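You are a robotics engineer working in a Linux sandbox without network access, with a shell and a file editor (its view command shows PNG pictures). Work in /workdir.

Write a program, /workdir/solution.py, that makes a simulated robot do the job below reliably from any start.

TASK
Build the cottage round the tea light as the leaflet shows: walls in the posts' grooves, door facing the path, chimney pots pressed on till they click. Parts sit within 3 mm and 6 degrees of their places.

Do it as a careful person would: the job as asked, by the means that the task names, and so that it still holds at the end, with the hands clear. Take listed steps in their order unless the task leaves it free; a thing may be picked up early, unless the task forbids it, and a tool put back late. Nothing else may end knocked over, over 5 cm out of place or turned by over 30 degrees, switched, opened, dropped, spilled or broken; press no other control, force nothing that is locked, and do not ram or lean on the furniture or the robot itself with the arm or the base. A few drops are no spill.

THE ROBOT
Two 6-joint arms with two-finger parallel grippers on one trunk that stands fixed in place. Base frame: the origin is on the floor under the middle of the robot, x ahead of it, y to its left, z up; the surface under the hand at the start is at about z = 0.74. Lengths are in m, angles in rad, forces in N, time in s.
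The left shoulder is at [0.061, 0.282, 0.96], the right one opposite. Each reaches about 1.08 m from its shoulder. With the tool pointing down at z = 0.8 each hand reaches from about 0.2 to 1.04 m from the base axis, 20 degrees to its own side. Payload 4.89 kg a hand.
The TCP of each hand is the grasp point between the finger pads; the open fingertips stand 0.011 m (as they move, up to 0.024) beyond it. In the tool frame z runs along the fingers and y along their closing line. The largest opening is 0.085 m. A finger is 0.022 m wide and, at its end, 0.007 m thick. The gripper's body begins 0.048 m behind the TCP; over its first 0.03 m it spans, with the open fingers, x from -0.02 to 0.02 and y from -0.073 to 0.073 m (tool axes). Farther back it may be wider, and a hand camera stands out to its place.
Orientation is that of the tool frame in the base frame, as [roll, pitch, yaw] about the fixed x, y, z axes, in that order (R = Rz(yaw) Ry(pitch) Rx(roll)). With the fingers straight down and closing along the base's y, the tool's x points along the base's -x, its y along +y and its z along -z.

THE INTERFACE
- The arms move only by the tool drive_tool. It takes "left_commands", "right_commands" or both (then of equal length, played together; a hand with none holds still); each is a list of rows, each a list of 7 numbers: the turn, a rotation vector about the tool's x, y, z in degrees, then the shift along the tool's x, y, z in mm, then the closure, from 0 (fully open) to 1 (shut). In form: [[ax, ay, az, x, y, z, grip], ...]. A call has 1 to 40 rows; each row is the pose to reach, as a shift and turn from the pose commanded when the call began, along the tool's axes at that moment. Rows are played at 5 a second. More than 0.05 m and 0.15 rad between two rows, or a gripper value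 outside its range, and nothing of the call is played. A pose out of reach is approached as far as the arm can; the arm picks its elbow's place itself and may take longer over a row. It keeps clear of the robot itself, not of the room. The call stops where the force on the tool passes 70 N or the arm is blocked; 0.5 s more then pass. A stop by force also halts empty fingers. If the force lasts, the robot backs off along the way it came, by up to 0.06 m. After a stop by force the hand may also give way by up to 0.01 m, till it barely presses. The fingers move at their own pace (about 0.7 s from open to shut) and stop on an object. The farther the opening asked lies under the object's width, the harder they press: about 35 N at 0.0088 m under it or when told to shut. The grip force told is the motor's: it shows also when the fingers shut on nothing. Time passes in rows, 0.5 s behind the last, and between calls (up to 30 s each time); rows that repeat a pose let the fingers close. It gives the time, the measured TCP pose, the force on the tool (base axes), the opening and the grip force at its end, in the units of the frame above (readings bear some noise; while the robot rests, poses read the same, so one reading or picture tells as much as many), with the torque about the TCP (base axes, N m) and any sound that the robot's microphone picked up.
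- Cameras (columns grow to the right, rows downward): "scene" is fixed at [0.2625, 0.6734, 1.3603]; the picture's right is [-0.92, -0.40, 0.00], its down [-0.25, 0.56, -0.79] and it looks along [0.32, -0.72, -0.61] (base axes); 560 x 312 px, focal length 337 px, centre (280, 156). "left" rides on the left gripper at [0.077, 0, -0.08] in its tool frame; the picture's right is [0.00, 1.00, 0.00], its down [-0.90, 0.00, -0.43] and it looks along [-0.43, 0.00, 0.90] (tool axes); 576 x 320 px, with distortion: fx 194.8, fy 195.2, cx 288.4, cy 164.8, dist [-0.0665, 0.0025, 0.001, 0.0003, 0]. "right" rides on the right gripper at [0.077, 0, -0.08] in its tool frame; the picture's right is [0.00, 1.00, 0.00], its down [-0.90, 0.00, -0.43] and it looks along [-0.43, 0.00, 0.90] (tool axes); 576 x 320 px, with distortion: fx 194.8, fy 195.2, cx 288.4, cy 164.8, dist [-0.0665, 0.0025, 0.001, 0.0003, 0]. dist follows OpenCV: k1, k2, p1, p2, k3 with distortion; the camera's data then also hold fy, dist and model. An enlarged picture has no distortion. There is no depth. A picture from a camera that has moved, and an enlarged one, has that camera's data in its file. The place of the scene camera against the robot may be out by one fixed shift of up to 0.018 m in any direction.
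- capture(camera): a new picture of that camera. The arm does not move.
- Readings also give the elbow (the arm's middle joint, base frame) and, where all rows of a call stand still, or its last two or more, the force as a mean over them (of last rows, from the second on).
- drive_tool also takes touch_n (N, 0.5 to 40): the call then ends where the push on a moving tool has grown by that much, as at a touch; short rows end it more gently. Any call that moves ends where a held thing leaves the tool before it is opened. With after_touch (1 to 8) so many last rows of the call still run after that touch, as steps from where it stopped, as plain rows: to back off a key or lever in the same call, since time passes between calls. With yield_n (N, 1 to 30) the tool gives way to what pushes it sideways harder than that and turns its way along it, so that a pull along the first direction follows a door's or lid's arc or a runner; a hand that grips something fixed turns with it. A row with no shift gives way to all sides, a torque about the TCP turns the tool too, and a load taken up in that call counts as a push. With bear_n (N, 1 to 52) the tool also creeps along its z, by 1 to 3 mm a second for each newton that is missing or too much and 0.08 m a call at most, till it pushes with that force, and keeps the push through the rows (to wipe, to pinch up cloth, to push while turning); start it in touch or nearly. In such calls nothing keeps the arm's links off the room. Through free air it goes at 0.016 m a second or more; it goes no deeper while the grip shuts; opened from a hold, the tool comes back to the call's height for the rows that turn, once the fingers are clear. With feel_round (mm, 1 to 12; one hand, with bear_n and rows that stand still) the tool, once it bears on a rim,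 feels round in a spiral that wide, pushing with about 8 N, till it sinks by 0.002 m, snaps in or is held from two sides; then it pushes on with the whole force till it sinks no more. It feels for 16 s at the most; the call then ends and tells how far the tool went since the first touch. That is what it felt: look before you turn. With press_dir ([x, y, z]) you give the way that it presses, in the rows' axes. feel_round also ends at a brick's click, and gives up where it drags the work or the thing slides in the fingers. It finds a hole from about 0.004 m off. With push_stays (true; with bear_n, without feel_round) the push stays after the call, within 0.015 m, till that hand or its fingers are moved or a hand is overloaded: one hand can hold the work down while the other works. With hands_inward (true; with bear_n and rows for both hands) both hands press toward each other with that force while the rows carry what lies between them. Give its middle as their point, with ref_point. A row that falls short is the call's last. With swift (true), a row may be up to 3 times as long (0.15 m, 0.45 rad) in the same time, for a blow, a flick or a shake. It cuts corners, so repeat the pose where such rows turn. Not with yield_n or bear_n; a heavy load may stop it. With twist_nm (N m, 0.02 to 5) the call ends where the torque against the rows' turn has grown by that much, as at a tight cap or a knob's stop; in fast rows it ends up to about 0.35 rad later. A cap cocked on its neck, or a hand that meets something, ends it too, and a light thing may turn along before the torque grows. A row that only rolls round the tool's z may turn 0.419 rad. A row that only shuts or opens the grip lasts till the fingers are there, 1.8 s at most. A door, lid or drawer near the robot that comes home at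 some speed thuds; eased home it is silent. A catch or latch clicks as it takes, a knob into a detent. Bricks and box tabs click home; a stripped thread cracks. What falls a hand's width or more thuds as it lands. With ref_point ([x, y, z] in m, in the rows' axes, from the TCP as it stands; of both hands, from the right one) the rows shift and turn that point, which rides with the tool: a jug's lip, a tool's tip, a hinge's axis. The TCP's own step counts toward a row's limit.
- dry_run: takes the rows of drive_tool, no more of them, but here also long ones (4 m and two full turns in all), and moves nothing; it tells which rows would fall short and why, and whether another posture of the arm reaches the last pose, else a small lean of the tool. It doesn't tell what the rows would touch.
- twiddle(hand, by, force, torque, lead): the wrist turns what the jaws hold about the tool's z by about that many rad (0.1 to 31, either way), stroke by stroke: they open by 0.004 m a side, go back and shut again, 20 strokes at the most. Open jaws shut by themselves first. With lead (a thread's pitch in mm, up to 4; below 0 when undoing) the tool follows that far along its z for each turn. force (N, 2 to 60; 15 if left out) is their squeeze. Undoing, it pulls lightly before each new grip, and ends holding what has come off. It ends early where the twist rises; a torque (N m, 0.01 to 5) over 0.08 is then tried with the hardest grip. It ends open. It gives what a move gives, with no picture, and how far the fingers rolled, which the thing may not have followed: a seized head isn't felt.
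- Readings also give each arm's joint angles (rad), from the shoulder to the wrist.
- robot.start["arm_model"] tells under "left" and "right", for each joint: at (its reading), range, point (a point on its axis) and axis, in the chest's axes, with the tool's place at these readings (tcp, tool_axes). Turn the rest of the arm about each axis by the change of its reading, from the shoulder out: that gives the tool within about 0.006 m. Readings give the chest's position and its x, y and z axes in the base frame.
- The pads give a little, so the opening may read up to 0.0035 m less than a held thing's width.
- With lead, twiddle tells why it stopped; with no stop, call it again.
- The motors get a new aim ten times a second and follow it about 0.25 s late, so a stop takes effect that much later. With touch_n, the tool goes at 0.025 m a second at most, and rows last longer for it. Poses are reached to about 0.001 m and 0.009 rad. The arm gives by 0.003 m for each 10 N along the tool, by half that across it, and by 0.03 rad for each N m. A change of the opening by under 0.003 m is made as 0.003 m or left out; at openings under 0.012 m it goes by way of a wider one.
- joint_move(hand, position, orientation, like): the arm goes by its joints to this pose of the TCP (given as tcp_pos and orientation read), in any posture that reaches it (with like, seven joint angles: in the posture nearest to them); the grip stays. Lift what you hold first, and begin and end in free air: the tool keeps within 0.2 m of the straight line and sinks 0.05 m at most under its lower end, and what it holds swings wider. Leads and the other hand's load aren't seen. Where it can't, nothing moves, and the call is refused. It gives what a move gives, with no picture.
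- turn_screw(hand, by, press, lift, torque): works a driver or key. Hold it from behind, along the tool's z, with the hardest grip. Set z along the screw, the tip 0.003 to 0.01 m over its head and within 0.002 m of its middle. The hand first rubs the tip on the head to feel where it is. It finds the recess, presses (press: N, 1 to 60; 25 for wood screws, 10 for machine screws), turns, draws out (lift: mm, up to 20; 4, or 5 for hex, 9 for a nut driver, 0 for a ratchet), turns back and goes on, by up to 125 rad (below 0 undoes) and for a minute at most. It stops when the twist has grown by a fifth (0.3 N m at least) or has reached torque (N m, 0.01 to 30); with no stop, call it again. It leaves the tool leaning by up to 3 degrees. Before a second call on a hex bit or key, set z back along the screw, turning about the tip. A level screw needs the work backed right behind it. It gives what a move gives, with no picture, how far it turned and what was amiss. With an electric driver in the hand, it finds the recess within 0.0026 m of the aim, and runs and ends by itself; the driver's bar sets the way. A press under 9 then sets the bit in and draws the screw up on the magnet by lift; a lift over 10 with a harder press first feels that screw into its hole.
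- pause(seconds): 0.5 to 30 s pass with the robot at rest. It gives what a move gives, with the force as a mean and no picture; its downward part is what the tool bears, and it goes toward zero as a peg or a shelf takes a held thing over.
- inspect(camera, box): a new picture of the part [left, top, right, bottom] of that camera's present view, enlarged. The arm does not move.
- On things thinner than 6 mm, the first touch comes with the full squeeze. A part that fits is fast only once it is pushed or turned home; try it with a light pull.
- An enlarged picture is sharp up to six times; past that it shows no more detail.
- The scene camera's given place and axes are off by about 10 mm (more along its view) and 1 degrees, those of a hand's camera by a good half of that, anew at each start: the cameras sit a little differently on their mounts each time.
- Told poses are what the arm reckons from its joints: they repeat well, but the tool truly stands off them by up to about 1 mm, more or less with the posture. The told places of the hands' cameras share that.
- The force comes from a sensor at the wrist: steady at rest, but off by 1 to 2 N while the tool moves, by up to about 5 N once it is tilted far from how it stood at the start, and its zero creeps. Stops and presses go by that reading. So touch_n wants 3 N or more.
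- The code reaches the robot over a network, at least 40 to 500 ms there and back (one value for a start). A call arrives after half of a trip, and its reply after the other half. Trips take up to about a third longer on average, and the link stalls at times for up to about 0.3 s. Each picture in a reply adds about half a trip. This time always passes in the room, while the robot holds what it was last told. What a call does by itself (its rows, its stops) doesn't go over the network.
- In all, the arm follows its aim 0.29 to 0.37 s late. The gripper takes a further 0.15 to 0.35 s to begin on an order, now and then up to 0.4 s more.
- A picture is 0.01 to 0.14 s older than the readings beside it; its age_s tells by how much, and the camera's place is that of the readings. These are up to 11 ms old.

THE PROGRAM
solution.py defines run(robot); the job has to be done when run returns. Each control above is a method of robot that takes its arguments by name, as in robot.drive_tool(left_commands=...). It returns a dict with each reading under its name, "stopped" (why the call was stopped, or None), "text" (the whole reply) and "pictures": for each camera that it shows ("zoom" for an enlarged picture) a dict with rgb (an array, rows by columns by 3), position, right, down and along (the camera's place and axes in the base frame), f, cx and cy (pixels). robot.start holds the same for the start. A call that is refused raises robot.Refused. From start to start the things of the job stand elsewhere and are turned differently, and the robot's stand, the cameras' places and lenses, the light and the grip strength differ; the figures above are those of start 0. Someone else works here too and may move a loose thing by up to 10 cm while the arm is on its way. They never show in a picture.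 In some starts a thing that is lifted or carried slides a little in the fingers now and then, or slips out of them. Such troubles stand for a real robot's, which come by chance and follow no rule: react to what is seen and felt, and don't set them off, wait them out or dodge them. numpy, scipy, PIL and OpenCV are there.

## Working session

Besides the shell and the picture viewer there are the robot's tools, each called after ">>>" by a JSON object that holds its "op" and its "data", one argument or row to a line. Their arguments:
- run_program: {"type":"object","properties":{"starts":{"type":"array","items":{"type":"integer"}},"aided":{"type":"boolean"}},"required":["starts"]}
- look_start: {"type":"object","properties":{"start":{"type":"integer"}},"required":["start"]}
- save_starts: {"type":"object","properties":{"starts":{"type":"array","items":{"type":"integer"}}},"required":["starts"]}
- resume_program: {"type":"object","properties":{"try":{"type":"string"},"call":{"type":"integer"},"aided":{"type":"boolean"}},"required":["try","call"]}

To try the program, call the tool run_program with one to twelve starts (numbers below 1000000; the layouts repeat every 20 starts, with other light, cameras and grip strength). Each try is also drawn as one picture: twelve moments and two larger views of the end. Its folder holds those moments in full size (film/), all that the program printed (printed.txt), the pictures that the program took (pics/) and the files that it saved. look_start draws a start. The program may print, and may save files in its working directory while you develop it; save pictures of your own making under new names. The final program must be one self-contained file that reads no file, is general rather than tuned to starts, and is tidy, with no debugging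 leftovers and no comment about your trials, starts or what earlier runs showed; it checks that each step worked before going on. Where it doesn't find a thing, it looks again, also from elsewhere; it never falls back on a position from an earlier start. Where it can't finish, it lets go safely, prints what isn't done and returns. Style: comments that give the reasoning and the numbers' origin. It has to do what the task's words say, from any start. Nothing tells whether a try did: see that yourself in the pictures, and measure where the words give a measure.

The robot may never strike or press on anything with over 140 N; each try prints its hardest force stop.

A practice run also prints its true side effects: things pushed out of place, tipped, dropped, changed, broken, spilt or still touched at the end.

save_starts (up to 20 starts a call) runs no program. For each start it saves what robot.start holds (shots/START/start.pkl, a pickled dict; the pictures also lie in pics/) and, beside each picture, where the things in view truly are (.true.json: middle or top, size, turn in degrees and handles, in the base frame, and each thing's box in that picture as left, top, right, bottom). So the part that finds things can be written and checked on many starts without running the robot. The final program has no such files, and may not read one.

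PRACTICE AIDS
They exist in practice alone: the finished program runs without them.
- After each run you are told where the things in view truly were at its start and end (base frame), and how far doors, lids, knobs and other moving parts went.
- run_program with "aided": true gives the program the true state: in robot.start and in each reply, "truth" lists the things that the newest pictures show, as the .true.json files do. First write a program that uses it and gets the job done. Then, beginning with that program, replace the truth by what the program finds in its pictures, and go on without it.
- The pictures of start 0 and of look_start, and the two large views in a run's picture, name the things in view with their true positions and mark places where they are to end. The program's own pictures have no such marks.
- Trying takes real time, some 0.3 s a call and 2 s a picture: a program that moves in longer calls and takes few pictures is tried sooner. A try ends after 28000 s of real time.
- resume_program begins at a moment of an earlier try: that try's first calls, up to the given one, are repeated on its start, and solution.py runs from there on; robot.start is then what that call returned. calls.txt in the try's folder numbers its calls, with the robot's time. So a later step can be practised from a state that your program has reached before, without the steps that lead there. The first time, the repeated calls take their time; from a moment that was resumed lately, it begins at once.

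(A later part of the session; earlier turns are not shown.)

```bash
cd /workdir; cat src/c_vision.py src/d_arm.py
```

```text
# ---------------------------------------------------------------- pictures

def camera_pose(picture):
    axes = np.c_[picture["right"], picture["down"], picture["along"]]
    return pose(Rotation.from_matrix(axes).as_matrix(), picture["position"])


class View:
    """An undistorted picture of a hand camera, with what stood in front of the camera."""

    def __init__(self, picture, arm, gap, rival=()):
        self.rgb = picture["rgb"].astype(np.float32)
        self.smooth = cv2.GaussianBlur(self.rgb, (0, 0), 0.7)
        self.size = np.array(self.rgb.shape[1::-1])
        self.f = picture["f"]
        self.centre = np.array([picture["cx"], picture["cy"]]) - 0.5  # as array indices
        self.arm, self.gap, self.rival = arm, gap, list(rival)
        self.reckoned = camera_pose(picture) @ inverse(arm.told_mount)
        self.mend = np.eye(4)  # see anchor()

    @property
    def tool(self):
        return self.mend @ self.arm.frame @ self.reckoned

    @property
    def camera(self):
        return self.tool @ self.arm.mount

    def colour(self):
        """Hue (0 red, 90 yellow, 135 green) and strength, which is 0 on the board, lit or not."""
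        r, g, b = np.moveaxis(np.log((self.smooth + 3) / self.arm.grey), 2, 0)
        return np.degrees(np.arctan2(g - b, r - g)), np.hypot(r - g, g - b)

    def scale(self, point):
        """Pixels per metre at that point."""
        return self.f / max(carry(inverse(self.camera), point)[2], 0.02)

    def pixels(self, in_camera):
        return self.centre + self.f * in_camera[..., :2] / np.maximum(in_camera[..., 2:], 1e-3)

    def project(self, points):
        return self.pixels(carry(inverse(self.camera), points))

    def ray(self, pixel):
        return unit(self.camera[:3, :3] @ np.r_[(np.asarray(pixel) - self.centre) / self.f, 1.0])

    def at_height(self, pixel, z):
        eye, ray = self.camera[:3, 3], self.ray(pixel)
        return eye + ray * (z - eye[2]) / min(ray[2], -0.05)

    def inside(self, pixels, border=0):
        return ((pixels >= border) & (pixels <= self.size - 1 - border)).all(-1)

    def sample(self, image, pixels):
        grid = pixels.astype(np.float32)
        return cv2.remap(image, grid[..., 0], grid[..., 1], cv2.INTER_LINEAR,
                         borderMode=cv2.BORDER_REPLICATE)

    def outline(self, things, margin=0.0):
        """The pixels that the (shape, pose) things cover, each grown by margin."""
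        mask = np.zeros(self.rgb.shape[:2], np.uint8)
        for shape, t in things:
            seen = inverse(self.camera) @ t
            for solid in shape.solids:
                corners = carry(seen, solid.corners + margin * np.sign(solid.corners - solid.middle))
                if corners[:, 2].max() > 10 * MM:
                    corners[:, 2] = np.maximum(corners[:, 2], 10 * MM)
                    hull = cv2.convexHull(np.round(self.pixels(corners) * 4).astype(np.int32))
                    cv2.fillConvexPoly(mask, hull, 1, shift=2)
        return mask.astype(bool)

    def blockers(self):
        """The camera's own fingers and the other hand, as (shape, pose)."""
        return [(hand_shape(self.gap, True), self.tool)] + self.rival

    def hands(self):
        return self.outline(self.blockers(), 1 * MM)


# ---------------------------------------------------------------- fitting a shape to edges

STEP = 0.5  # px between samples across an edge
FAINT = 0.02  # relative change of colour per px that counts as half an edge; grain gives less


class Edges:
    """What one picture shows across each of a shape's edges, for one assumed pose."""

    def __init__(self, view, shape, seen, others, reach):
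        eye = inverse(seen)[:3, 3]
        self.scale = view.f / np.linalg.norm(eye - shape.middle)  # px per m
        points, along = shape.edge_points(eye, max(5 / self.scale, shape.radius / 30))
        in_camera = carry(seen, points)
        pixels = view.pixels(in_camera)
        tangents = view.pixels(carry(seen, points + along * 0.1 * MM)) - pixels
        # An edge seen end-on has no direction in the picture.
        keep = view.inside(pixels, 3) & (np.linalg.norm(tangents, axis=1) > 0.02 * MM * self.scale)
        camera = view.camera
        for other, t in view.blockers() + list(others):
            local = inverse(t) @ camera
            if keep.any():
                keep[keep] = ~other.hides(carry(local, in_camera[keep]), local[:3, 3], 0.3 * MM)
        self.view, self.points, self.pixels = view, points[keep], pixels[keep]
        tangents = unit(tangents[keep])
        self.normals = tangents[:, ::-1] * (-1, 1)
        half = int(np.clip(reach * self.scale, 3, 60) / STEP)
        self.offsets = np.arange(-half, half + 1) * STEP
        self.slope = self.strength = np.zeros((0, len(self.offsets)))
        if keep.any():
            across = np.arange(-half - 1, half + 2) * STEP
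            grid = self.pixels[:, None] + across[:, None] * self.normals[:, None]
            colours = sum(view.sample(view.smooth, grid + k * tangents[:, None])
                          for k in (-2, -1, 0, 1, 2)) / 5
            self.slope = np.linalg.norm(colours[:, 2:] - colours[:, :-2], axis=2) / (2 * STEP)
            contrast = self.slope / (np.linalg.norm(colours[:, 1:-1], axis=2) + 40)
            self.strength = contrast ** 2 / (contrast ** 2 + FAINT ** 2)

    def moved(self, seen):
        """How far the edges move across themselves (px) when the shape is seen so."""
        return ((self.view.pixels(carry(seen, self.points)) - self.pixels) * self.normals).sum(1)

    def peaks(self):
        """Strength at the sharpest point of each picture edge (else 0), and its exact offset."""
        g = np.pad(self.slope, ((0, 0), (1, 1)), constant_values=np.inf)
        left, mid, right = g[:, :-2], g[:, 1:-1], g[:, 2:]
        # Sharpening rings an edge with weaker ones up to 3 px away.
        top = (mid >= left) & (mid > right) & (mid > 0.5 * ndimage.maximum_filter1d(mid, 13, axis=1))
        with np.errstate(all="ignore"):
            fine = np.where(top, 0.5 * (left - right) / (left - 2 * mid + right), 0.0)
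        return np.where(top, self.strength, 0.0), self.offsets + STEP * fine


class Fit:
    """Result of a fit: its parameters, and what share of how many edge points showed."""

    def __init__(self, x, support, count):
        self.x, self.support, self.count = x, support, count
        self.pose = None  # set by fit_pose()


def fit(sights, spread, search=True, start=None):
    """Finds the parameters x, about 0 within spread, that lay shapes' edges on the pictures'.

    A sight is (view, shape, seen, others): seen(x) is the shape's pose in that camera's frame,
    others are (shape, pose) that may hide it. Parameters with spread 0 stay as they are.
    """
    spread = np.asarray(spread, float)
    free = np.flatnonzero(spread)
    x = np.zeros(len(spread)) if start is None else np.array(start, float)
    rng = np.random.default_rng(0)
    result = Fit(x, 0.0, 0)

    def linearise(width):
        rows = []
        for view, shape, seen, others in sights:
            here = seen(x)
            steps = [seen(x + 0.01 * spread * np.eye(len(x))[i]) for i in free]
            travel = np.sqrt(sum(((carry(s, shape.corners[::3]) - carry(here, shape.corners[::3]))
                                  ** 2).sum(1).max() for s in steps)) * 100
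            edges = Edges(view, shape, here, others, width * travel)
            if len(edges.points):
                rows.append((edges, np.stack([edges.moved(s) for s in steps], 1) * 100))
        return rows

    # First a wide random search, narrowed round by round, so that no near edge misleads the fit.
    for width in (1.0, 0.35) if search else ():
        rows = linearise(2 * width)
        if not rows:
            return result
        best, cloud = np.zeros((1, len(free))), np.eye(len(free)) * width
        for blur in (0.2, 0.1, 0.05, 0.03):
            tries = np.vstack([best, best[rng.integers(len(best), size=1200)]
                               + rng.normal(size=(1200, len(free))) @ cloud])
            score = -0.004 * ((tries + x[free] / spread[free]) ** 2).sum(1)
            total = sum(len(edges.points) for edges, _ in rows)
            for edges, jacobian in rows:
                soft = max(1.0, blur * width * np.median(np.linalg.norm(jacobian, axis=1))) / STEP
                strength = edges.peaks()[0]
                field = np.zeros_like(strength)
                for k in range(-int(2.5 * soft), int(2.5 * soft) + 1):
                    field = np.maximum(field, ndimage.shift(strength, (0, k), order=0)
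                                       * np.exp(-0.5 * (k / soft) ** 2))
                at = np.rint(tries @ jacobian.T / STEP).astype(int) + field.shape[1] // 2
                at = np.clip(at, 0, field.shape[1] - 1)
                score += field[np.arange(len(field)), at].sum(1) / total
            best = tries[np.argsort(-score)[:25]]
            cloud = np.linalg.cholesky(0.25 * np.cov(best.T).reshape(len(free), -1)
                                       + (0.5 * blur * width) ** 2 * np.eye(len(free))).T
        x[free] += best[0] * spread[free]

    # Then least squares on the nearest edges, with the odd ones weighted down.
    for gate in (2.5, 1.5, 1.0):
        rows = linearise(0.0)
        if not rows:
            return result
        peaks = [edges.peaks() for edges, _ in rows]
        jacobian = np.vstack([j for _, j in rows])
        step = np.zeros(len(free))
        for _ in range(6):
            miss, weight = [], []
            for (edges, j), (strength, offset) in zip(rows, peaks):
                off = offset - (j @ step)[:, None]
                liking = strength * np.exp(-0.5 * (off / gate) ** 2)
                pick = np.arange(len(off)), liking.argmax(1)
                miss.append(off[pick])
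                weight.append(liking[pick])
            miss, weight = np.concatenate(miss), np.concatenate(weight)
            # Neighbouring points err alike, so a point counts as if good to 1 px only.
            normal = jacobian.T @ (jacobian * weight[:, None]) + np.eye(len(free))
            step += np.linalg.solve(normal, jacobian.T @ (weight * miss) - step - x[free] / spread[free])
        x[free] += step * spread[free]
        result = Fit(x, weight.mean(), len(weight))
    return result


def fit_pose(views, shape, guess, spread, others=(), axes=None, give=0.0):
    """Refines a pose; spread is 3 shifts (mm) and 3 turns (degrees).

    The shifts run along the frame axes and the turns go about it; left out, that is the shape's
    own frame moved to its middle. give (mm) is how far each later view may be off the first.
    """
    axes = guess @ pose(at=shape.middle) if axes is None else axes
    local = inverse(axes) @ guess

    def placed(x):
        return axes @ pose(rot_of(x[3:6]), x[:3]) @ local

    def seen(back, i, x):
        return back @ shift(*x[3 + 3 * i:6 + 3 * i] * (i > 0)) @ placed(x)

    sights = [(view, shape, functools.partial(seen, inverse(view.camera), i), others)
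              for i, view in enumerate(views)]
    result = fit(sights, np.r_[np.array(spread[:3]) * MM, np.radians(spread[3:]),
                               [give * MM] * (3 * len(views) - 3)])
    result.pose = placed(result.x)
    return result


def anchor(view, landmarks, others):
    """Shifts a view so that the (shape, pose) landmarks show where they are known to be.

    An arm errs by a millimetre or so. What is then measured in this view is right against the
    landmarks all the same.
    """
    back = inverse(view.camera)
    sights = [(view, shape, lambda x, t=t: back @ shift(*-x) @ t,
               [other for other in others if other[1] is not t]) for shape, t in landmarks]
    result = fit(sights, [1.2 * MM] * 3)
    if result.support > 0.4:
        view.mend = shift(*result.x) @ view.mend


# ---------------------------------------------------------------- the base, and the camera's mount

def blobs(mask, least):
    """The connected patches of a mask with at least so many pixels, largest first."""
    count, labels, stats, _ = cv2.connectedComponentsWithStats(mask.astype(np.uint8))
    order = sorted(range(1, count), key=lambda i: -stats[i, cv2.CC_STAT_AREA])
    return [labels == i for i in order if stats[i, cv2.CC_STAT_AREA] >= least]


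def centroid(mask):
    return np.argwhere(mask).mean(0)[::-1]


def lawns(view):
    """Green patches with their holes filled. Warm light leaves no other thing's green over red."""
    r, g, b = np.moveaxis(view.smooth, 2, 0)
    green = ndimage.binary_opening((g > r * 1.02) & (g > b * 1.2) & (g > 25), iterations=1)
    return [ndimage.binary_fill_holes(m) for m in blobs(green, 300)]


def spot_base(view, table_z):
    """The base's rough pose from one picture, or None: a green oblong of its size with a path."""
    z = table_z + (BOARD_HIGH + BASE_HIGH) * MM
    for lawn in lawns(view):
        rim = max(cv2.findContours(lawn.astype(np.uint8), cv2.RETR_EXTERNAL, cv2.CHAIN_APPROX_NONE)[0],
                  key=len)[:, 0]
        ground = np.array([view.at_height(p, z)[:2] for p in rim], np.float32)
        middle, sides, angle = cv2.minAreaRect(ground / np.float32(MM))
        if abs(max(sides) - 187) > 22 or abs(min(sides) - 147) > 20:
            continue
        whole = cv2.fillConvexPoly(np.zeros(lawn.shape, np.uint8), cv2.convexHull(rim), 1)
        blue = view.smooth[..., 2]
        stones = ndimage.binary_erosion(whole, iterations=2) & (blue > 1.7 * np.median(blue[lawn]))
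        if stones.sum() < 0.01 * lawn.sum():
            continue
        t = shift(*np.array(middle) * MM, z) @ turn("z", angle + 90 * (sides[1] > sides[0]))
        path = carry(inverse(t), view.at_height(centroid(stones), z))
        return t if path[0] < 0 else t @ turn("z", 180)
    return None


def calibrate(views):
    """Finds how the camera truly sits on the hand, and sets the arm's work frame on the base.

    The views show the base from differently turned and tilted hands. Only the true mount makes
    them all agree. The sockets' dark spots give the first answer and all edges the final one.
    """
    arm, origin = views[0].arm, np.zeros(3)
    sockets = np.array([(x, y, -1.2) for x, y in SOCKETS + [TREE_SOCKET]]) * MM
    pairs = []
    for view in views:
        seen = np.zeros(view.rgb.shape[:2], bool)
        for lawn in lawns(view)[:1]:
            green = view.smooth[..., 1]
            seen = ndimage.binary_erosion(lawn, iterations=3) & (green < 0.68 * np.median(green[lawn]))
        for spot in blobs(seen & ~view.hands(), 15):
            miss = np.linalg.norm(sockets - view.at_height(centroid(spot), 0.0), axis=1)
            if miss.min() < 25 * MM:
                pairs.append((view, sockets[miss.argmin()], centroid(spot)))
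    if len(pairs) < 3 * len(views):
        raise Trouble("too few of the base's sockets show")

    def mount(x):
        return arm.told_mount @ nudged(np.eye(4), x[:6], origin)

    def base(x):
        return nudged(np.eye(4), np.r_[x[6:9], 0, 0, x[9]], origin)

    def seen(view, x):
        return inverse(view.tool @ mount(x)) @ base(x)

    # The mount is said to be off by some 6 mm and 0.6 degrees.
    spread = np.array([0.008] * 3 + [0.012] * 3 + [0.02, 0.02, 0.02, 0.1])
    rough = least_squares(
        lambda x: np.concatenate([v.pixels(carry(seen(v, x), p)) - q for v, p, q in pairs] + [x / spread]),
        np.zeros(10), loss="soft_l1", x_scale=spread)
    result = fit([(v, BASE, functools.partial(seen, v), []) for v in views], spread,
                 search=False, start=rough.x)
    if result.support < 0.6:
        raise Trouble("the pictures of the base do not agree")
    arm.mount, arm.frame = mount(result.x), inverse(base(result.x)) @ arm.frame

    # The board round the base is a neutral grey, which gives this camera's colour cast.
    round_base = np.array([(x, y, -BASE_HIGH) for x in range(-145, 146, 5) for y in range(-120, 121, 5)
                           if abs(x) > 110 or abs(y) > 90]) * MM
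    greys = []
    for view in views:
        pixels = view.project(round_base)
        greys.append(view.sample(view.smooth, pixels[view.inside(pixels)][None])[0] + 1)
    greys = np.vstack(greys)
    arm.grey = np.median(greys / greys[:, 1:2], axis=0)


# ---------------------------------------------------------------- an arm

DOWN = pose(np.diag([-1.0, 1.0, -1.0]))  # fingers down, the camera on the robot's side
WIDEST = 0.085
LINK_RADIUS = 0.072  # takes in the wrist's housings and the forearm
ROW, TURN_ROW = 0.04, 7.5  # m and degrees a row in free air; the robot allows 0.05 and 8.6


def lifted(t, height):
    return shift(z=height) @ t


def blend(a, b, extra_turn, step, turn_step):
    """Poses from a (left out) to b: lean and yaw change evenly, the yaw by extra_turn more."""
    leans = [vector_of(rot_onto(-UP, t[:3, 2])) for t in (a, b)]
    yaws = [heading(pose(rot_of(-lean)) @ t @ DOWN) for lean, t in zip(leans, (a, b))]
    swing = wrapped(yaws[1] - yaws[0]) + extra_turn
    turning = abs(swing) + np.degrees(np.linalg.norm(leans[1] - leans[0]))
    count = max(1, int(np.ceil(max(np.linalg.norm(b[:3, 3] - a[:3, 3]) / step, turning / turn_step))))
    return [pose(rot_of(leans[0] + k * (leans[1] - leans[0])), a[:3, 3] + k * (b[:3, 3] - a[:3, 3]))
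            @ turn("z", yaws[0] + k * swing) @ DOWN for k in np.arange(1, count + 1) / count]


class Arm:
    """One arm with its hand and camera. All poses that it takes and gives are in the work frame.

    Each arm errs in its own way, so each has its own idea of where that frame lies.
    """

    def __init__(self, robot, side):
        self.robot, self.side = robot, side
        self.sign = 1 if side == "left" else -1
        self.frame = np.eye(4)  # takes the robot's base frame to the work frame
        self.clicks = 0  # how many it has heard
        self.read(robot.start)
        self.commanded = self.reckoned
        self.closure = 0.0
        self.lens = robot.start["pictures"][side]
        self.told_mount = self.mount = inverse(self.reckoned) @ camera_pose(self.lens)
        self.grey = np.ones(3)
        self.held = None  # (part, its pose in the tool frame)
        self.twin = None  # the other arm

        model = robot.start["arm_model"][side]
        point, axis = np.array(model["point"]), np.array(model["axis"])
        chest = pose(np.transpose(robot.start["chest axes"]), robot.start["chest position"])
        self.shoulder = chest @ pose(at=point[0])
        self.upper = np.linalg.norm(np.cross(point[3] - point[1], axis[1]))
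        self.fore = np.linalg.norm(np.cross(point[4] - point[3], axis[1]))
        self.inward = (point[5] - point[0]) @ axis[1]
        self.knuckle = abs((point[6] - point[5]) @ axis[5])
        self.length = abs((model["tcp"] - point[5]) @ axis[6])

    def read(self, reply):
        self.reply = reply
        rot = Rotation.from_euler("xyz", reply[self.side + "_orientation"]).as_matrix()
        self.reckoned = pose(rot, reply[self.side + "_tcp_pos"])
        self.gap = reply[self.side + "_finger_gap"]
        self.clicks += "snap" in str(reply.get("heard"))

    @property
    def tool(self):
        return self.frame @ self.reckoned

    @property
    def aim(self):
        return self.frame @ self.commanded

    @property
    def load(self):
        return self.held and (self.held[0].kind.shape, self.held[1])

    @property
    def force(self):
        return self.frame[:3, :3] @ self.reply[self.side + "_wrist_force"]

    def posture(self, t):
        """(elbow's bend, wrist's roll, points along the arm) for the tool at t; None out of reach.

        The limits keep some way off the elbow's stops (0.03 and 2.86 rad), the roll's (175 degrees),
        the wrist pitch's (4.76 rad) and the dead point where the tool lies along the elbow's axis.
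        """
        shoulder = self.frame @ self.shoulder
        x, y, z, tcp = (inverse(shoulder) @ t)[:3].T
        wrist = tcp - self.length * z
        radius = max(np.hypot(wrist[0], wrist[1]), 0.2)
        azimuth = np.arctan2(wrist[1], wrist[0]) - np.arcsin(self.inward / radius)
        out = np.array([np.cos(azimuth), np.sin(azimuth), 0.0])
        across = np.array([-out[1], out[0], 0.0])
        onward = unit((z @ out) * UP - z[2] * out)
        knuckle = wrist - self.knuckle * onward
        far, high = knuckle @ out, knuckle[2]
        cosine = (far ** 2 + high ** 2 - self.upper ** 2 - self.fore ** 2) / (2 * self.upper * self.fore)
        bend = np.arccos(np.clip(cosine, -1, 1))
        roll = np.degrees(np.arctan2(y @ onward, -x @ onward))
        rise = np.arctan2(high, far) + np.arctan2(self.fore * np.sin(bend), self.upper + self.fore * cosine)
        pitch = np.pi / 2 - rise + bend + np.arctan2(z @ out, -z[2])
        if not 0.22 < bend < 2.7 or abs(roll) > 168 or pitch > 4.65 or abs(z @ across) > 0.9 or radius < 0.25:
            return None
        elbow = self.upper * (np.cos(rise) * out + np.sin(rise) * UP)
        outer = knuckle - self.inward * across
        points = [wrist, (wrist + knuckle) / 2, knuckle, (knuckle + outer) / 2]
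        return bend, roll, carry(shoulder, np.vstack([points, np.linspace(outer, elbow, 7)]))

    def within_reach(self, t, pivot):
        """t, leant towards the shoulder about pivot as far as it takes to reach it with ease."""
        axis = unit(np.cross(pivot - (self.frame @ self.shoulder)[:3, 3], UP))
        for lean in range(0, 46, 5):
            leant = nudged(t, np.r_[0, 0, 0, axis * np.radians(lean)], pivot)
            posture = self.posture(leant)
            if posture and posture[0] > 0.45:
                return leant
        return None

    def drive(self, path, whole=False, **options):
        """Plays the poses as rows; returns why the robot stopped, or None.

        The motors' aim moves in steps of 1 mm along the tool's axes. With whole, the rows are
        rounded to them, so that a straight push does not start with a stray step sideways.
        """
        while len(path):
            back, rows = inverse(self.aim), []
            for t in path[:40]:
                step = back @ t
                swing, travel = np.degrees(vector_of(step)), step[:3, 3] / MM
                if rows and np.linalg.norm(swing) > 150:
                    break
                rows.append(np.r_[swing, travel.round() if whole else travel, self.closure])
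            try:
                reply = self.robot.drive_tool(**{self.side + "_commands": np.array(rows).tolist()}, **options)
            except self.robot.Refused as refusal:
                raise Trouble(f"a move was refused: {refusal}") from refusal
            self.read(reply)
            stopped = reply["stopped"] or ("out of reach" if "out of reach" in reply["text"] else None)
            last = pose(rot_of(np.radians(rows[-1][:3])), rows[-1][3:6] * MM)
            self.commanded = self.reckoned if stopped else self.commanded @ last
            # Fingers that get as far as they were told have nothing between them.
            empty = self.gap < WIDEST * (1 - self.closure) + 1.5 * MM
            if self.held and (empty or "left the tool" in str(stopped)):
                (part, grip), self.held = self.held, None
                part.last = (self.tool @ grip)[:3, 3]
                raise Gone(f"the {part.kind.name} slipped out of the fingers")
            if stopped:
                return stopped
            path = path[len(rows):]
        return None

    def correct(self, target):
        """A short move after which the tool reads target, given how far it is off its aim now."""
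        goal = self.aim @ inverse(self.tool) @ target
        self.drive(blend(self.aim, goal, 0, ROW / 4, TURN_ROW / 2) + [goal])

    def stand_in(self, t, gap, held=None, twin=None):
        """A copy of the arm to plan with, whose hand is at t."""
        double = copy.copy(self)
        double.commanded = double.reckoned = inverse(self.frame) @ t
        double.gap, double.held, double.twin = gap, held, twin
        return double

    def slide(self, travel, step, **options):
        """Moves straight by the vector travel, in rows of that length."""
        count = max(1, round(np.linalg.norm(travel) / step))
        return self.drive([pose(at=travel * k / count) @ self.aim for k in range(1, count + 1)],
                          whole=True, **options)

    def set_gap(self, gap):
        self.closure = float(np.clip(1 - gap / WIDEST, 0, 1))
        self.drive([self.aim])

    def settle(self, target, point):
        """Brings the point, given in the tool frame, as near as can be to where target has it.

        The aim moves in steps of 1 mm and 0.5 degrees, but the readings are ten times finer. A
        step of tilt swings a far point by part of a millimetre, and so serves as a vernier.
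        """
        for _ in range(5):
            miss = inverse(self.tool) @ target
            wanted, level = np.degrees(vector_of(miss)), self.tool[:2, :3]
            best = []
            for about_x, about_y, along_z in itertools.product((0, -1, 1), repeat=3):
                swing = (np.round(wanted * 2) + (about_x, about_y, 0)) / 2
                rot = rot_of(np.radians(swing))
                needed = (carry(miss, point) - rot @ point) / MM
                options = np.round(needed) + [(i, 0, along_z) for i in (0, -1, 1)]
                for travel in options:
                    cost = (np.sum((level @ (travel - needed)) ** 2) + 0.02 * np.sum((travel - needed) ** 2)
                            + 0.15 * np.sum((swing - wanted) ** 2))
                    moves = swing.any() or travel.any()
                    best.append((cost + 0.03 * moves, moves, pose(rot, travel * MM)))
            _, moves, step = min(best, key=lambda option: option[0])
            if not moves:
                break
            stopped = self.drive(blend(self.aim, self.aim @ step, 0, 0.01, 3) + [self.aim @ step])
            if stopped:
                return stopped
        return None

    def look(self, points, margin=8 * MM):
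        """An enlarged picture that takes in the points, with a margin round them."""
        lens = self.lens
        seen = carry(inverse(self.tool @ self.mount), np.atleast_2d(points))
        flat = seen[:, :2] / np.maximum(seen[:, 2:], 0.02)
        rim = margin / np.median(seen[:, 2])
        corners = np.clip([flat.min(0) - rim, flat.max(0) + rim], -1.8, 1.8)
        corners *= 1 + lens.get("dist", [0])[0] * (corners ** 2).sum(1, keepdims=True) * 0.8
        corners = corners * lens["f"] + (lens["cx"], lens["cy"])
        full = np.array(lens["rgb"].shape[1::-1])
        size = full * np.clip(((corners[1] - corners[0]) / full).max(), 1 / 6, 1)
        low = np.clip(corners.mean(0) - size / 2, 0, full - size)
        reply = self.robot.inspect(camera=self.side, box=[int(round(v)) for v in (*low, *(low + size))])
        return View(reply["pictures"]["zoom"], self, self.gap, [(hand_shape(self.twin.gap), self.twin.tool)])
```

```bash
cd /workdir; cat src/e_parts.py src/f_room.py
```

```text
# ---------------------------------------------------------------- kinds of parts

PALE = (10, 100, 0.07)


class Paint:
    """A colour (least and greatest hue, least strength) and the solids of a part that have it."""

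    def __init__(self, colour, solids):
        self.colour, self.solids = colour, solids
        shape = Shape(solids)
        self.middle, self.radius = shape.middle, shape.radius
        self.spokes = shape.corners[ConvexHull(shape.corners).vertices] - shape.middle
        self.inner = np.vstack([s.middle + k * (s.corners - s.middle) for s in solids for k in (0.5, 0.8)])

    def mask(self, view, hidden):
        """The pixels of that colour. Full light bleaches pale paint; it then outshines the board."""
        hue, strength = view.colour
        mask = (self.colour[0] < hue) & (hue < self.colour[1]) & (strength > self.colour[2])
        if self.colour is PALE:
            red = view.smooth[..., 0]
            board = np.median(np.r_[red[~hidden & (strength < PALE[2])], 255])
            mask |= red > min(1.17 * board, max(board + 6, 250))
        return mask


class Kind:
    """What is known of a kind of part.

    paints: what tells it in a picture, the plainest first.
    spins: turns about its z that leave it the same; twins: turns that leave much the same outline.
    ups: its directions that can point up when it rests on level ground.
    holds: the ways to grip it. entry: how deep it slides into its place (mm).
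    """

    def __init__(self, name, shape, paints, spins, twins, ups, holds, entry):
        self.name, self.shape, self.paints, self.spins, self.twins = name, shape, paints, spins, twins
        self.ups, self.holds, self.entry = np.array(ups, float), holds, entry * MM
        self.paint, self.round = paints[0], len(spins) > 4


# Pitches of the hand about the closing line. At 14, 27 and 45 degrees a vertical push runs
# evenly over the motors' 1 mm steps.
PITCHES = [0, 180] + [s * a for a in (14, 26.5, 37, 45, 53, 63.5, 76, 90, 116.5, 135) for s in (1, -1)]


def grips(high, yaws, width, bites, fee=0.0):
    """Holds round a point on the part's axis, as (tool's pose in the part's frame, width, fee).

    bites tell how far the fingertips reach past that point; the deepest is the best.
    """
    return [(shift(z=high * MM) @ turn("z", yaw) @ turn("y", pitch) @ DOWN
             @ shift(z=bite * MM - finger_tip(width * MM)), width * MM, fee + 0.2 * (bites[0] - bite))
            for yaw, pitch, bite in itertools.product(yaws, PITCHES, bites)]


def edge_grips(x, high, across, width, steepest):
    """Holds for a wall that has fallen: from either face, with the pads on two opposite edges.

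    On flat ground the pads' lowest corner can reach just past the middle of its thickness; where
    one edge is propped up, it stops just short of that.
    """
    holds, depths = [], ((6, 1.7), (0.6, 3.3), (-0.6, 8))
    for face, yaw, pitch, (depth, fee) in itertools.product((90, -90), (0, 180), PITCHES, depths):
        if abs(pitch) <= steepest:
            hand = turn("y", pitch) @ DOWN
            corner = lowest_point(hand, width * MM)
            holds.append((shift(x * MM, 0, high * MM) @ turn("x", face) @ turn("z", yaw + across)
                          @ pose(at=-corner - UP * depth * MM) @ hand, width * MM, fee + abs(x) / 20))
    return holds


def wall_kind(name, shape, length):
    holds = grips(64, (0, 180), 4, (12, 8))
    for high, steepest in ((67, 65), (WALL_HIGH / 2, 65), (12, 15)):
        holds += edge_grips(0, high, 90, length, steepest)
    for x, steepest in ((0, 65), (length / 2 - 14, 15), (14 - length / 2, 15)):
        holds += edge_grips(x, WALL_HIGH / 2, 0, WALL_HIGH, steepest)
    return Kind(name, shape, [Paint(PALE, shape.solids)], [0, 180], [turn("y", a) for a in (90, 180, 270)],
                [(0, 1, 0), (0, -1, 0), UP], holds, POST_HIGH)


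ALL_ROUND, SQUARE = range(0, 360, 15), range(0, 360, 90)
OVER = turn("x", 180)
# The tea light's white is the table's, so it is told by its flame, unless it has rolled onto that.
TEA_LIGHT = Kind("tea light", LIGHT, [Paint((57, 100, 0.4), LIGHT.solids[1:]), Paint(PALE, LIGHT.solids[:1])],
                 ALL_ROUND, [OVER], [UP, (1, 0, 0), (0.719, 0, -0.695)],
                 grips(14, [0], 37, (5.5, 3.5, 1.5, -0.5, -2.5)) + grips(7, [0], 37, (5, 2, -1), 2.5), 6)
CORNER_POST = Kind("post", POST, [Paint((30, 64, 0.3), POST.solids[:4])], [0],
                   [flip @ turn("z", a) for flip in (np.eye(4), OVER) for a in SQUARE],
                   [(1, 0, 0), (0, 1, 0), (-1, 0, 0), (0, -1, 0), UP],
                   grips(63, SQUARE, 18, (14, 10, 6, 3, 0, -4.5)) + grips(40, SQUARE, 18, (7, 3, 0, -4.5))
                   + grips(20, SQUARE, 18, (7, 3, -4.5), 2.5), 11)
PLAIN_WALL = wall_kind("plain wall", PLAIN, 82)
WINDOW_WALL = wall_kind("window wall", WINDOW, 66)
DOOR_WALL = wall_kind("door wall", DOOR, 82)
WALLS = (PLAIN_WALL, WINDOW_WALL, DOOR_WALL)
COTTAGE_ROOF = Kind("roof", ROOF, [Paint((5, 33, 0.55), ROOF.solids[1:3])], [0, 180], [turn("z", 90)], [UP],
                    grips(51, (0, 180), 14, (7, 5, 3, 0)), 6)
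CHIMNEY_POT = Kind("chimney pot", POT, [Paint((25, 56, 0.33), POT.solids)], ALL_ROUND, [OVER],
                   [UP, (1, 0, 0), -UP], grips(11, [0], 18, (8, 6, 4, 2, 0))
                   + grips(17, [0], 18, (4, 2, 0), 2.5) + grips(5, [0], 18, (4, 2), 2.5), 11)
FIR_TREE = Kind("fir tree", TREE, [Paint((125, 170, 0.4), TREE.solids[2:])], ALL_ROUND, [OVER],
                [UP, (0.956, 0, -0.292)], grips(15, [0], 28, (9, 6, 3, 0))
                + grips(10, [0], 28, (5, 2), 2.5) + grips(20, [0], 28, (5, 2), 2.5), 10)


class Part:
    """One part of the kit. Its pose is None while it is lost or in a hand."""

    def __init__(self, kind, t=None):
        self.kind, self.pose = kind, t
        self.was = None  # the pose that it last stood in
        self.last = None  # the point where it was last known to be
        self.seat = None  # the pose that it was last on its way to
        self.tried = []  # the grasps used on it
        self.missed = 0  # how many of them in a row did not get hold of it
        self.barred = []  # the directions in which pushing it is of no use
        self.seated = False

    @property
    def middle(self):
        return carry(self.pose, self.kind.shape.middle)

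    def lose(self):
        if self.pose is not None:
            self.was, self.last, self.pose = self.pose, self.middle, None


# ---------------------------------------------------------------- telling a part's pose from pictures

def tilt(t):
    return angle_between(t[:3, 2], UP)


def ground(point):
    """Height of the base, board or table under a point."""
    x, y = np.abs(point[:2]) / MM
    return MM * (0 if x < 92 and y < 72 else BOARD_Z if x < 155 and y < 380 else TABLE_Z)


def covered(view, paint, known):
    """The pixels of known things. The path and the table are as pale as pale paint."""
    hidden = view.outline([thing for thing in known if thing[0] is not PLATE], 1.5 * MM) | view.hands()
    if paint.colour is PALE:
        hidden |= view.outline([(PATH, HERE)]) | ~view.outline([(BOARD, HERE)])
    return hidden


def patches(view, paint, known, point):
    """(patches of a paint that no known thing explains, the pixels that those things hide).

    The patches must be of a size that such a part can have near point.
    """
    hidden, size = covered(view, paint, known), paint.radius * view.scale(point)
    mask = paint.mask(view, hidden)
    if paint.colour is PALE:
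        # The board's own bright stretches are wider than the part, and have no plank lines.
        even = ndimage.gaussian_gradient_magnitude(np.log(view.smooth[..., 0] + 10), 1) < 0.015
        for stretch in blobs(even, 2.8 * size ** 2):
            mask &= ~ndimage.binary_dilation(stretch, iterations=2)
    mask &= ~hidden
    if size > 15:
        mask = ndimage.binary_opening(mask, iterations=1 + (size > 60))
    # A part that lies across a known thing shows on both sides of it.
    joined = mask | hidden & (ndimage.distance_transform_edt(~mask) < 0.35 * size)
    found = [ndimage.binary_fill_holes(m & mask) for m in blobs(joined, 4)]
    found = [m for m in found if m.sum() >= max(4, 0.12 * size ** 2)
             and np.ptp(np.argwhere(m), axis=0).max() < 3.2 * size + 2]
    return sorted(found, key=np.sum, reverse=True), hidden


def meeting_point(views, pixels):
    """The point nearest to the sight lines through the pixels."""
    across = [np.eye(3) - np.outer(*[v.ray(p)] * 2) for v, p in zip(views, pixels)]
    return np.linalg.solve(sum(across), sum(a @ v.camera[:3, 3] for a, v in zip(across, views)))


@functools.cache
def orientations(is_round):
    """Rotations some 12 degrees apart; a round part needs none about its own axis."""
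    k = np.arange(300)
    z = 1 - k / 149.5
    axes = np.c_[np.sqrt(1 - z * z) * np.cos(2.39996 * k), np.sqrt(1 - z * z) * np.sin(2.39996 * k), z]
    return np.array([rot_onto(UP, axis) @ turn("z", a)[:3, :3] for axis in axes
                     for a in ([0] if is_round else range(0, 180, 12))])


def outline_poses(kind, paint, views, masks, hiddens):
    """The poses, well apart, whose outlines match the masks best; the first is an upright one.

    Outlines are compared by how far they reach in twelve directions. A part may reach past its
    mask where something hides it.
    """
    middle = meeting_point(views, [centroid(m) for m in masks])
    rots = orientations(kind.round)
    spokes = np.einsum("nij,pj->npi", rots, paint.spokes)
    middles = np.tile(middle, (len(rots), 1))
    rose = np.array([[np.cos(a), np.sin(a)] for a in np.arange(12) * np.pi / 6])
    borders = []
    for mask, hidden in zip(masks, hiddens):
        pixels = np.argwhere(mask)[:, ::-1]
        u, v = pixels[(pixels @ rose.T).argmax(0)].T
        cut = ndimage.binary_dilation(hidden, iterations=3, border_value=1)[v, u]
        borders.append(((pixels @ rose.T).max(0), cut))
    for _ in range(3):
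        normal, pull, cost = 1e-3 * np.eye(3), np.zeros_like(middles), np.zeros(len(rots))
        for view, (border, cut) in zip(views, borders):
            short = (border - (view.project(spokes + middles[:, None]) @ rose.T).max(1)) / view.scale(middle)
            short = np.where(cut & (short < 0), 0.2 * short, short)
            ways = rose @ view.camera[:3, :2].T
            normal, pull, cost = normal + ways.T @ ways, pull + short @ ways, cost + np.abs(short).mean(1)
        middles += pull @ np.linalg.inv(normal)
    order = np.argsort(cost)
    picked = [next(i for i in order if rots[i, 2, 2] > 0.9999)]
    for i in order:
        if len(picked) < 5 and all(np.trace(rots[i].T @ rots[j]) < 2.9 for j in picked):  # 18 degrees
            picked.append(i)
    return [pose(rots[i], middles[i] - rots[i] @ paint.middle) for i in picked]


def merit(result):
    """Edges found count for a pose and edges missing count against it."""
    return result.count * (result.support - 0.55)


def levelled(kind, t):
    """A round part that leans or lies, turned about its axis so that its x rises most steeply."""
    if kind.round and 2 < tilt(t) < 178:
        return t @ turn("z", np.degrees(np.arctan2(t[2, 1], t[2, 0])))
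    return t


def on_ground(kind, t):
    """The nearest pose in which the part rests on level ground."""
    t = levelled(kind, t)
    up = max(kind.ups @ t[:3, :3].T, key=lambda direction: direction[2])
    t = nudged(t, np.r_[0, 0, 0, vector_of(rot_onto(up, UP))], carry(t, kind.shape.middle))
    return lifted(t, ground(carry(t, kind.shape.middle)) - carry(t, kind.shape.corners)[:, 2].min())


def level_axes(t, shape):
    return pose(at=carry(t, shape.middle))


def sightings(views, paint, known, point):
    """(view, patch, hidden pixels) for each view that shows a patch of the paint at that point."""
    seen = []
    for view in views:
        found, hidden = patches(view, paint, known, point)
        off = [np.linalg.norm(centroid(m) - view.project(point)) / view.scale(point) for m in found]
        if min(off, default=1) < paint.radius + 35 * MM:
            seen.append((view, found[np.argmin(off)], hidden))
    return seen


def painted(kind, views, t, known):
    """Whether the pictures have a part's colour where its paint would show at t.

    Edges alone can deceive: an empty holder has much the same ones as the part that fits it.
    """
    for paint in kind.paints:
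        points, hits = carry(t, paint.inner), []
        bare = [(Shape([solid]), t) for solid in kind.shape.solids if solid not in paint.solids]
        for view in views:
            shown = view.inside(view.project(points), 1)
            for shape, at in known + bare + view.blockers():
                back = inverse(at)
                shown &= ~shape.hides(carry(back, points), carry(back, view.camera[:3, 3]), 0.0)
            u, v = np.rint(view.project(points[shown])).astype(int).T
            hits += list(paint.mask(view, covered(view, paint, known))[v, u])
        if len(hits) > 0.2 * len(points) * len(views):
            note("painted", kind.name, np.mean(hits))
            return np.mean(hits) > 0.3  # half of a pot can be the dark of its bore
    return True


def read_pose(kind, views, point, known, guesses=()):
    """Fits of a part of that kind near point, the best first, from guesses and from its outlines."""
    guesses = list(guesses)
    for paint in kind.paints:
        seen = sightings(views, paint, known, point)
        if len(seen) > 1:
            guesses += outline_poses(kind, paint, *zip(*seen))
            break
    if not guesses:
        return []
    about_paint = pose(at=kind.paint.middle)
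    slack = 1.0 + 0.03 * kind.paint.radius / MM

    def polished(t):
        return fit_pose(views, kind.shape, t, [0.7, 0.7, 0.7, 2, 2, 0 if kind.round else 2], known, give=0.4)

    def refined(t):
        # A post's long edges fit as well when it is out by the length of its peg.
        spread = [slack, slack, 7 if kind is CORNER_POST else slack, 8, 8, 0 if kind.round else 8]
        return polished(fit_pose(views, kind.shape, t, spread, known, axes=t @ about_paint).pose)

    def grounded(t):
        """Resting on the ground leaves three unknowns of six, so the search can be a wider one."""
        t = on_ground(kind, t)
        return polished(fit_pose(views, kind.shape, t, [2 * slack, 2 * slack, 0.3, 0, 0, 8], known,
                                 axes=level_axes(t, kind.shape)).pose)

    fits = [way(t) for t in guesses for way in (refined, grounded)]
    # A twin may win just by having settled better, so a new best pose has its twins tried in turn.
    for _ in range(3):
        best = max(fits, key=merit)
        fits += [refined(best.pose @ about_paint @ twin @ inverse(about_paint)) for twin in kind.twins]
        fits += [refined(best.pose), grounded(best.pose)]
        if max(fits, key=merit).support < best.support + 0.04:
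            break
    return sorted(fits, key=merit, reverse=True)


def settled(kind, views, result, known):
    """The fit made to rest exactly on the ground, if that suits the pictures as well."""
    t = on_ground(kind, result.pose)
    other = fit_pose(views, kind.shape, t, [1, 1, 0.5, 0, 0, 2], known, level_axes(t, kind.shape), give=0.4)
    return other if other.support > result.support - 0.06 else result


# ---------------------------------------------------------------- the room, and ways through it

LOW = [(PLATE, HERE), (HOLDERS, HERE)]
FIXED = LOW + [(LEAFLET, HERE), (NEIGHBOURS, HERE)]
HOUSE = np.array([HOUSE_X, 0, POST_HIGH]) * MM
HEADROOM = 0.085  # over the tallest loose part, wherever it may have got to
MARGIN = 7 * MM  # least room round a hand that travels; twice that where there is a choice


def bodies(parts):
    """(shape, pose) of those parts whose place is known."""
    return [(part.kind.shape, part.pose) for part in parts if part.pose is not None]


def movable(things):
    """Those of the things that a touch would shift."""
    return [thing for thing in things if thing[0] not in (PLATE, HOLDERS)]


def view_pose(arm, point, yaw, lean, distance, pitch=None):
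    """The tool pose from which the camera sees point from so far, looking along yaw.

    The sight line leans by lean from the vertical. The fingers fill the picture from 34 degrees
    off the tool's axis, so for a flatter sight line the tool is pitched too.
    """
    pitch = min(0, 30 - lean) if pitch is None else pitch
    t = turn("z", yaw) @ turn("y", pitch) @ DOWN
    eye = point + distance * (turn("z", yaw) @ turn("y", -lean))[:3, 2]
    return arm.within_reach(pose(t[:3, :3], eye - t[:3, :3] @ arm.mount[:3, 3]), point)


def vantage(arm):
    """Where an idle arm waits: clear of the other, with a slanting view of the cottage."""
    return view_pose(arm, HOUSE, -55 * arm.sign, 55, 0.43)


class Room:
    """The parts, the fixed things and both arms; moves the arms without touching any of them."""

    def __init__(self, robot):
        self.robot = robot
        self.left, self.right = self.arms = Arm(robot, "left"), Arm(robot, "right")
        self.left.twin, self.right.twin = self.right, self.left
        self.parts = []

    @property
    def clicks(self):
        return self.left.clicks + self.right.clicks

    def things(self, *but):
        """Everything above the table that is known, as (shape, pose)."""
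        return FIXED + bodies(part for part in self.parts if part not in but)

    def nearest_arm(self, point):
        return min(self.arms, key=lambda arm: np.linalg.norm((arm.frame @ arm.shoulder)[:3, 3] - point))

    def leeway(self, arm, t, gap, things, enough, load=None, rival=None, table=True):
        """The least room, up to enough, round the arm with its hand at t; -1 if out of reach.

        load is the (shape, pose in the tool frame) that it carries, rival the other hand's pose.
        """
        def body(of, at):
            posture = of.posture(at)
            hand = carry(at, [(0, 0, -0.03), (0, 0, -0.1), (0, 0, -0.17), (0.05, 0, -0.1)])
            return posture and (posture[2], np.vstack([posture[2], hand]))

        mine, theirs = body(arm, t), body(arm.twin, arm.twin.tool if rival is None else rival)
        if not mine:
            return -1.0
        if theirs:
            apart = np.linalg.norm(mine[1][:, None] - theirs[1], axis=2).min()
            enough = min(enough, apart - 2.2 * LINK_RADIUS)
        things = [(TABLE, HERE)] * table + things
        for shape, at in things:
            links = carry(inverse(at), mine[0])
            if np.linalg.norm(links - shape.middle, axis=1).min() < shape.radius + LINK_RADIUS + enough:
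                enough = min(enough, *(solid.distance(links).min() - LINK_RADIUS for solid in shape.solids))
        if load:
            enough = load[0].clearance(t @ load[1], things, enough)
        return hand_shape(gap).clearance(t, things, enough)

    def in_open(self, arm, t, margin, things, rival=None):
        """Whether the hand at t has that margin all round. An empty one also keeps high up."""
        if not arm.held and carry(t, hand_shape(arm.gap, True).corners)[:, 2].min() < HEADROOM:
            return False
        return self.leeway(arm, t, arm.gap, things, margin, arm.load, rival) >= margin

    def route(self, arm, goal, margin, things):
        """The rows of the shortest way to goal that keeps the margin; None if there is none.

        Both ends may lie in tight places, which are left and entered straight from above or from
        the shoulder's side. In between the way leads over stops in the open. A leg is checked
        only once it lies on the shortest way.
        """
        stops, needs = [arm.aim, goal], {}
        if not arm.posture(goal):
            return None

        def clear(t, needed):
            return self.leeway(arm, t, arm.gap, things, needed, arm.load) >= needed

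        for end, t in enumerate(stops[:2]):
            tight = min(self.leeway(arm, t, arm.gap, things, margin, arm.load) - 1 * MM, 5 * MM)
            if end and tight < -4 * MM:
                return None
            back = unit(((arm.frame @ arm.shoulder)[:3, 3] - t[:3, 3]) * (1, 1, 0))
            for height in (0.015, 0.03, 0.05, 0.075, 0.1, 0.135, 0.18, 0.24):
                up = lifted(t, height)
                rungs = [up, pose(at=back * height) @ up]
                if not arm.posture(up):
                    rungs.append(arm.within_reach(up, up[:3, 3]))
                for rung in rungs:
                    if rung is not None and self.in_open(arm, rung, margin, things):
                        needs[end, len(stops)] = needs[len(stops), end] = tight
                        stops.append(rung)
        stops.append(vantage(arm))
        opens = [i for i, t in enumerate(stops) if self.in_open(arm, t, margin, things)]
        needs.update({leg: margin for leg in itertools.permutations(opens, 2) if leg not in needs})

        lengths = np.zeros((len(stops), len(stops)))
        for i, j in needs:
            step = inverse(stops[i]) @ stops[j]
            lengths[i, j] = (0.03 + np.linalg.norm(step[:3, 3])
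                             + 0.08 * np.arccos(np.clip((np.trace(step) - 2) / 2, -1, 1)))

        @functools.cache
        def rows(i, j):
            a, b = stops[i], stops[j]
            for extra_turn in (0, 360 * np.sign(wrapped(heading(a @ DOWN) - heading(b @ DOWN)))):
                if all(clear(t, needs[i, j]) for t in blend(a, b, extra_turn, 0.012, 5)):
                    # The arm follows a third of a second late, so a corner's row is repeated.
                    return blend(a, b, extra_turn, ROW, TURN_ROW) + [b]
            return None

        while True:
            before = dijkstra(lengths, indices=0, return_predecessors=True)[1]
            if before[1] < 0:
                return None
            way = [1]
            while way[0]:
                way.insert(0, before[way[0]])
            blocked = next((leg for leg in zip(way, way[1:]) if rows(*leg) is None), None)
            if blocked is None:
                return [t for leg in zip(way, way[1:]) for t in rows(*leg)]
            lengths[blocked] = 0

    def travel(self, arm, goal):
        """Takes the hand to goal, once the other one is out of the way."""
        self.rest(arm.twin)
        self.go(arm, goal)

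    def go(self, arm, goal):
        things = self.things()
        path = goal is not None and (self.route(arm, goal, 2 * MARGIN, things)
                                     or self.route(arm, goal, MARGIN, things))
        if not path:
            raise Trouble(f"no clear way for the {arm.side} hand")
        stopped = arm.drive(path)
        if stopped:
            raise Trouble(f"the {arm.side} hand was stopped: {stopped}")

    def waiting(self, arm):
        return np.allclose(arm.aim, vantage(arm), atol=0.01)

    def rest(self, arm):
        if not self.waiting(arm):
            self.go(arm, vantage(arm))
            if arm.closure > 0 and not arm.held:
                arm.set_gap(WIDEST)  # else the fingers stand in the camera's way

    def observe(self, arm, points, lean, distance, earlier=(), but=(), margin=8 * MM):
        """A picture of the points from the handiest free side, well apart from earlier views."""
        points = np.atleast_2d(points)
        middle, things = points.mean(0), self.things(*but)
        options = []
        for yaw, farther in itertools.product(range(-180, 180, 30), (0, 0.05, 0.12)):
            t = view_pose(arm, middle, yaw, lean, distance + farther)
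            if t is None:
                continue
            eye = carry(t, arm.mount[:3, 3])
            alike = [angle_between(eye - middle, view.camera[:3, 3] - middle) for view in earlier]
            hidden = np.zeros(len(points), bool)
            for shape, at in things:
                hidden |= shape.hides(carry(inverse(at), points), carry(inverse(at), eye), -1 * MM)
            cost = (np.linalg.norm(vector_of(inverse(arm.aim) @ t)) + abs(arm.posture(t)[1]) / 150
                    + 12 * hidden.mean() + 20 * farther + sum(max(0, 50 - a) / 5 for a in alike))
            options.append((cost, t))
        for _, t in sorted(options, key=lambda option: option[0]):
            if self.in_open(arm, t, 3 * MARGIN, self.things(), vantage(arm.twin)):
                self.travel(arm, t)
                return arm.look(points, margin)
        raise Trouble(f"the {arm.side} camera finds no place to look from")
```

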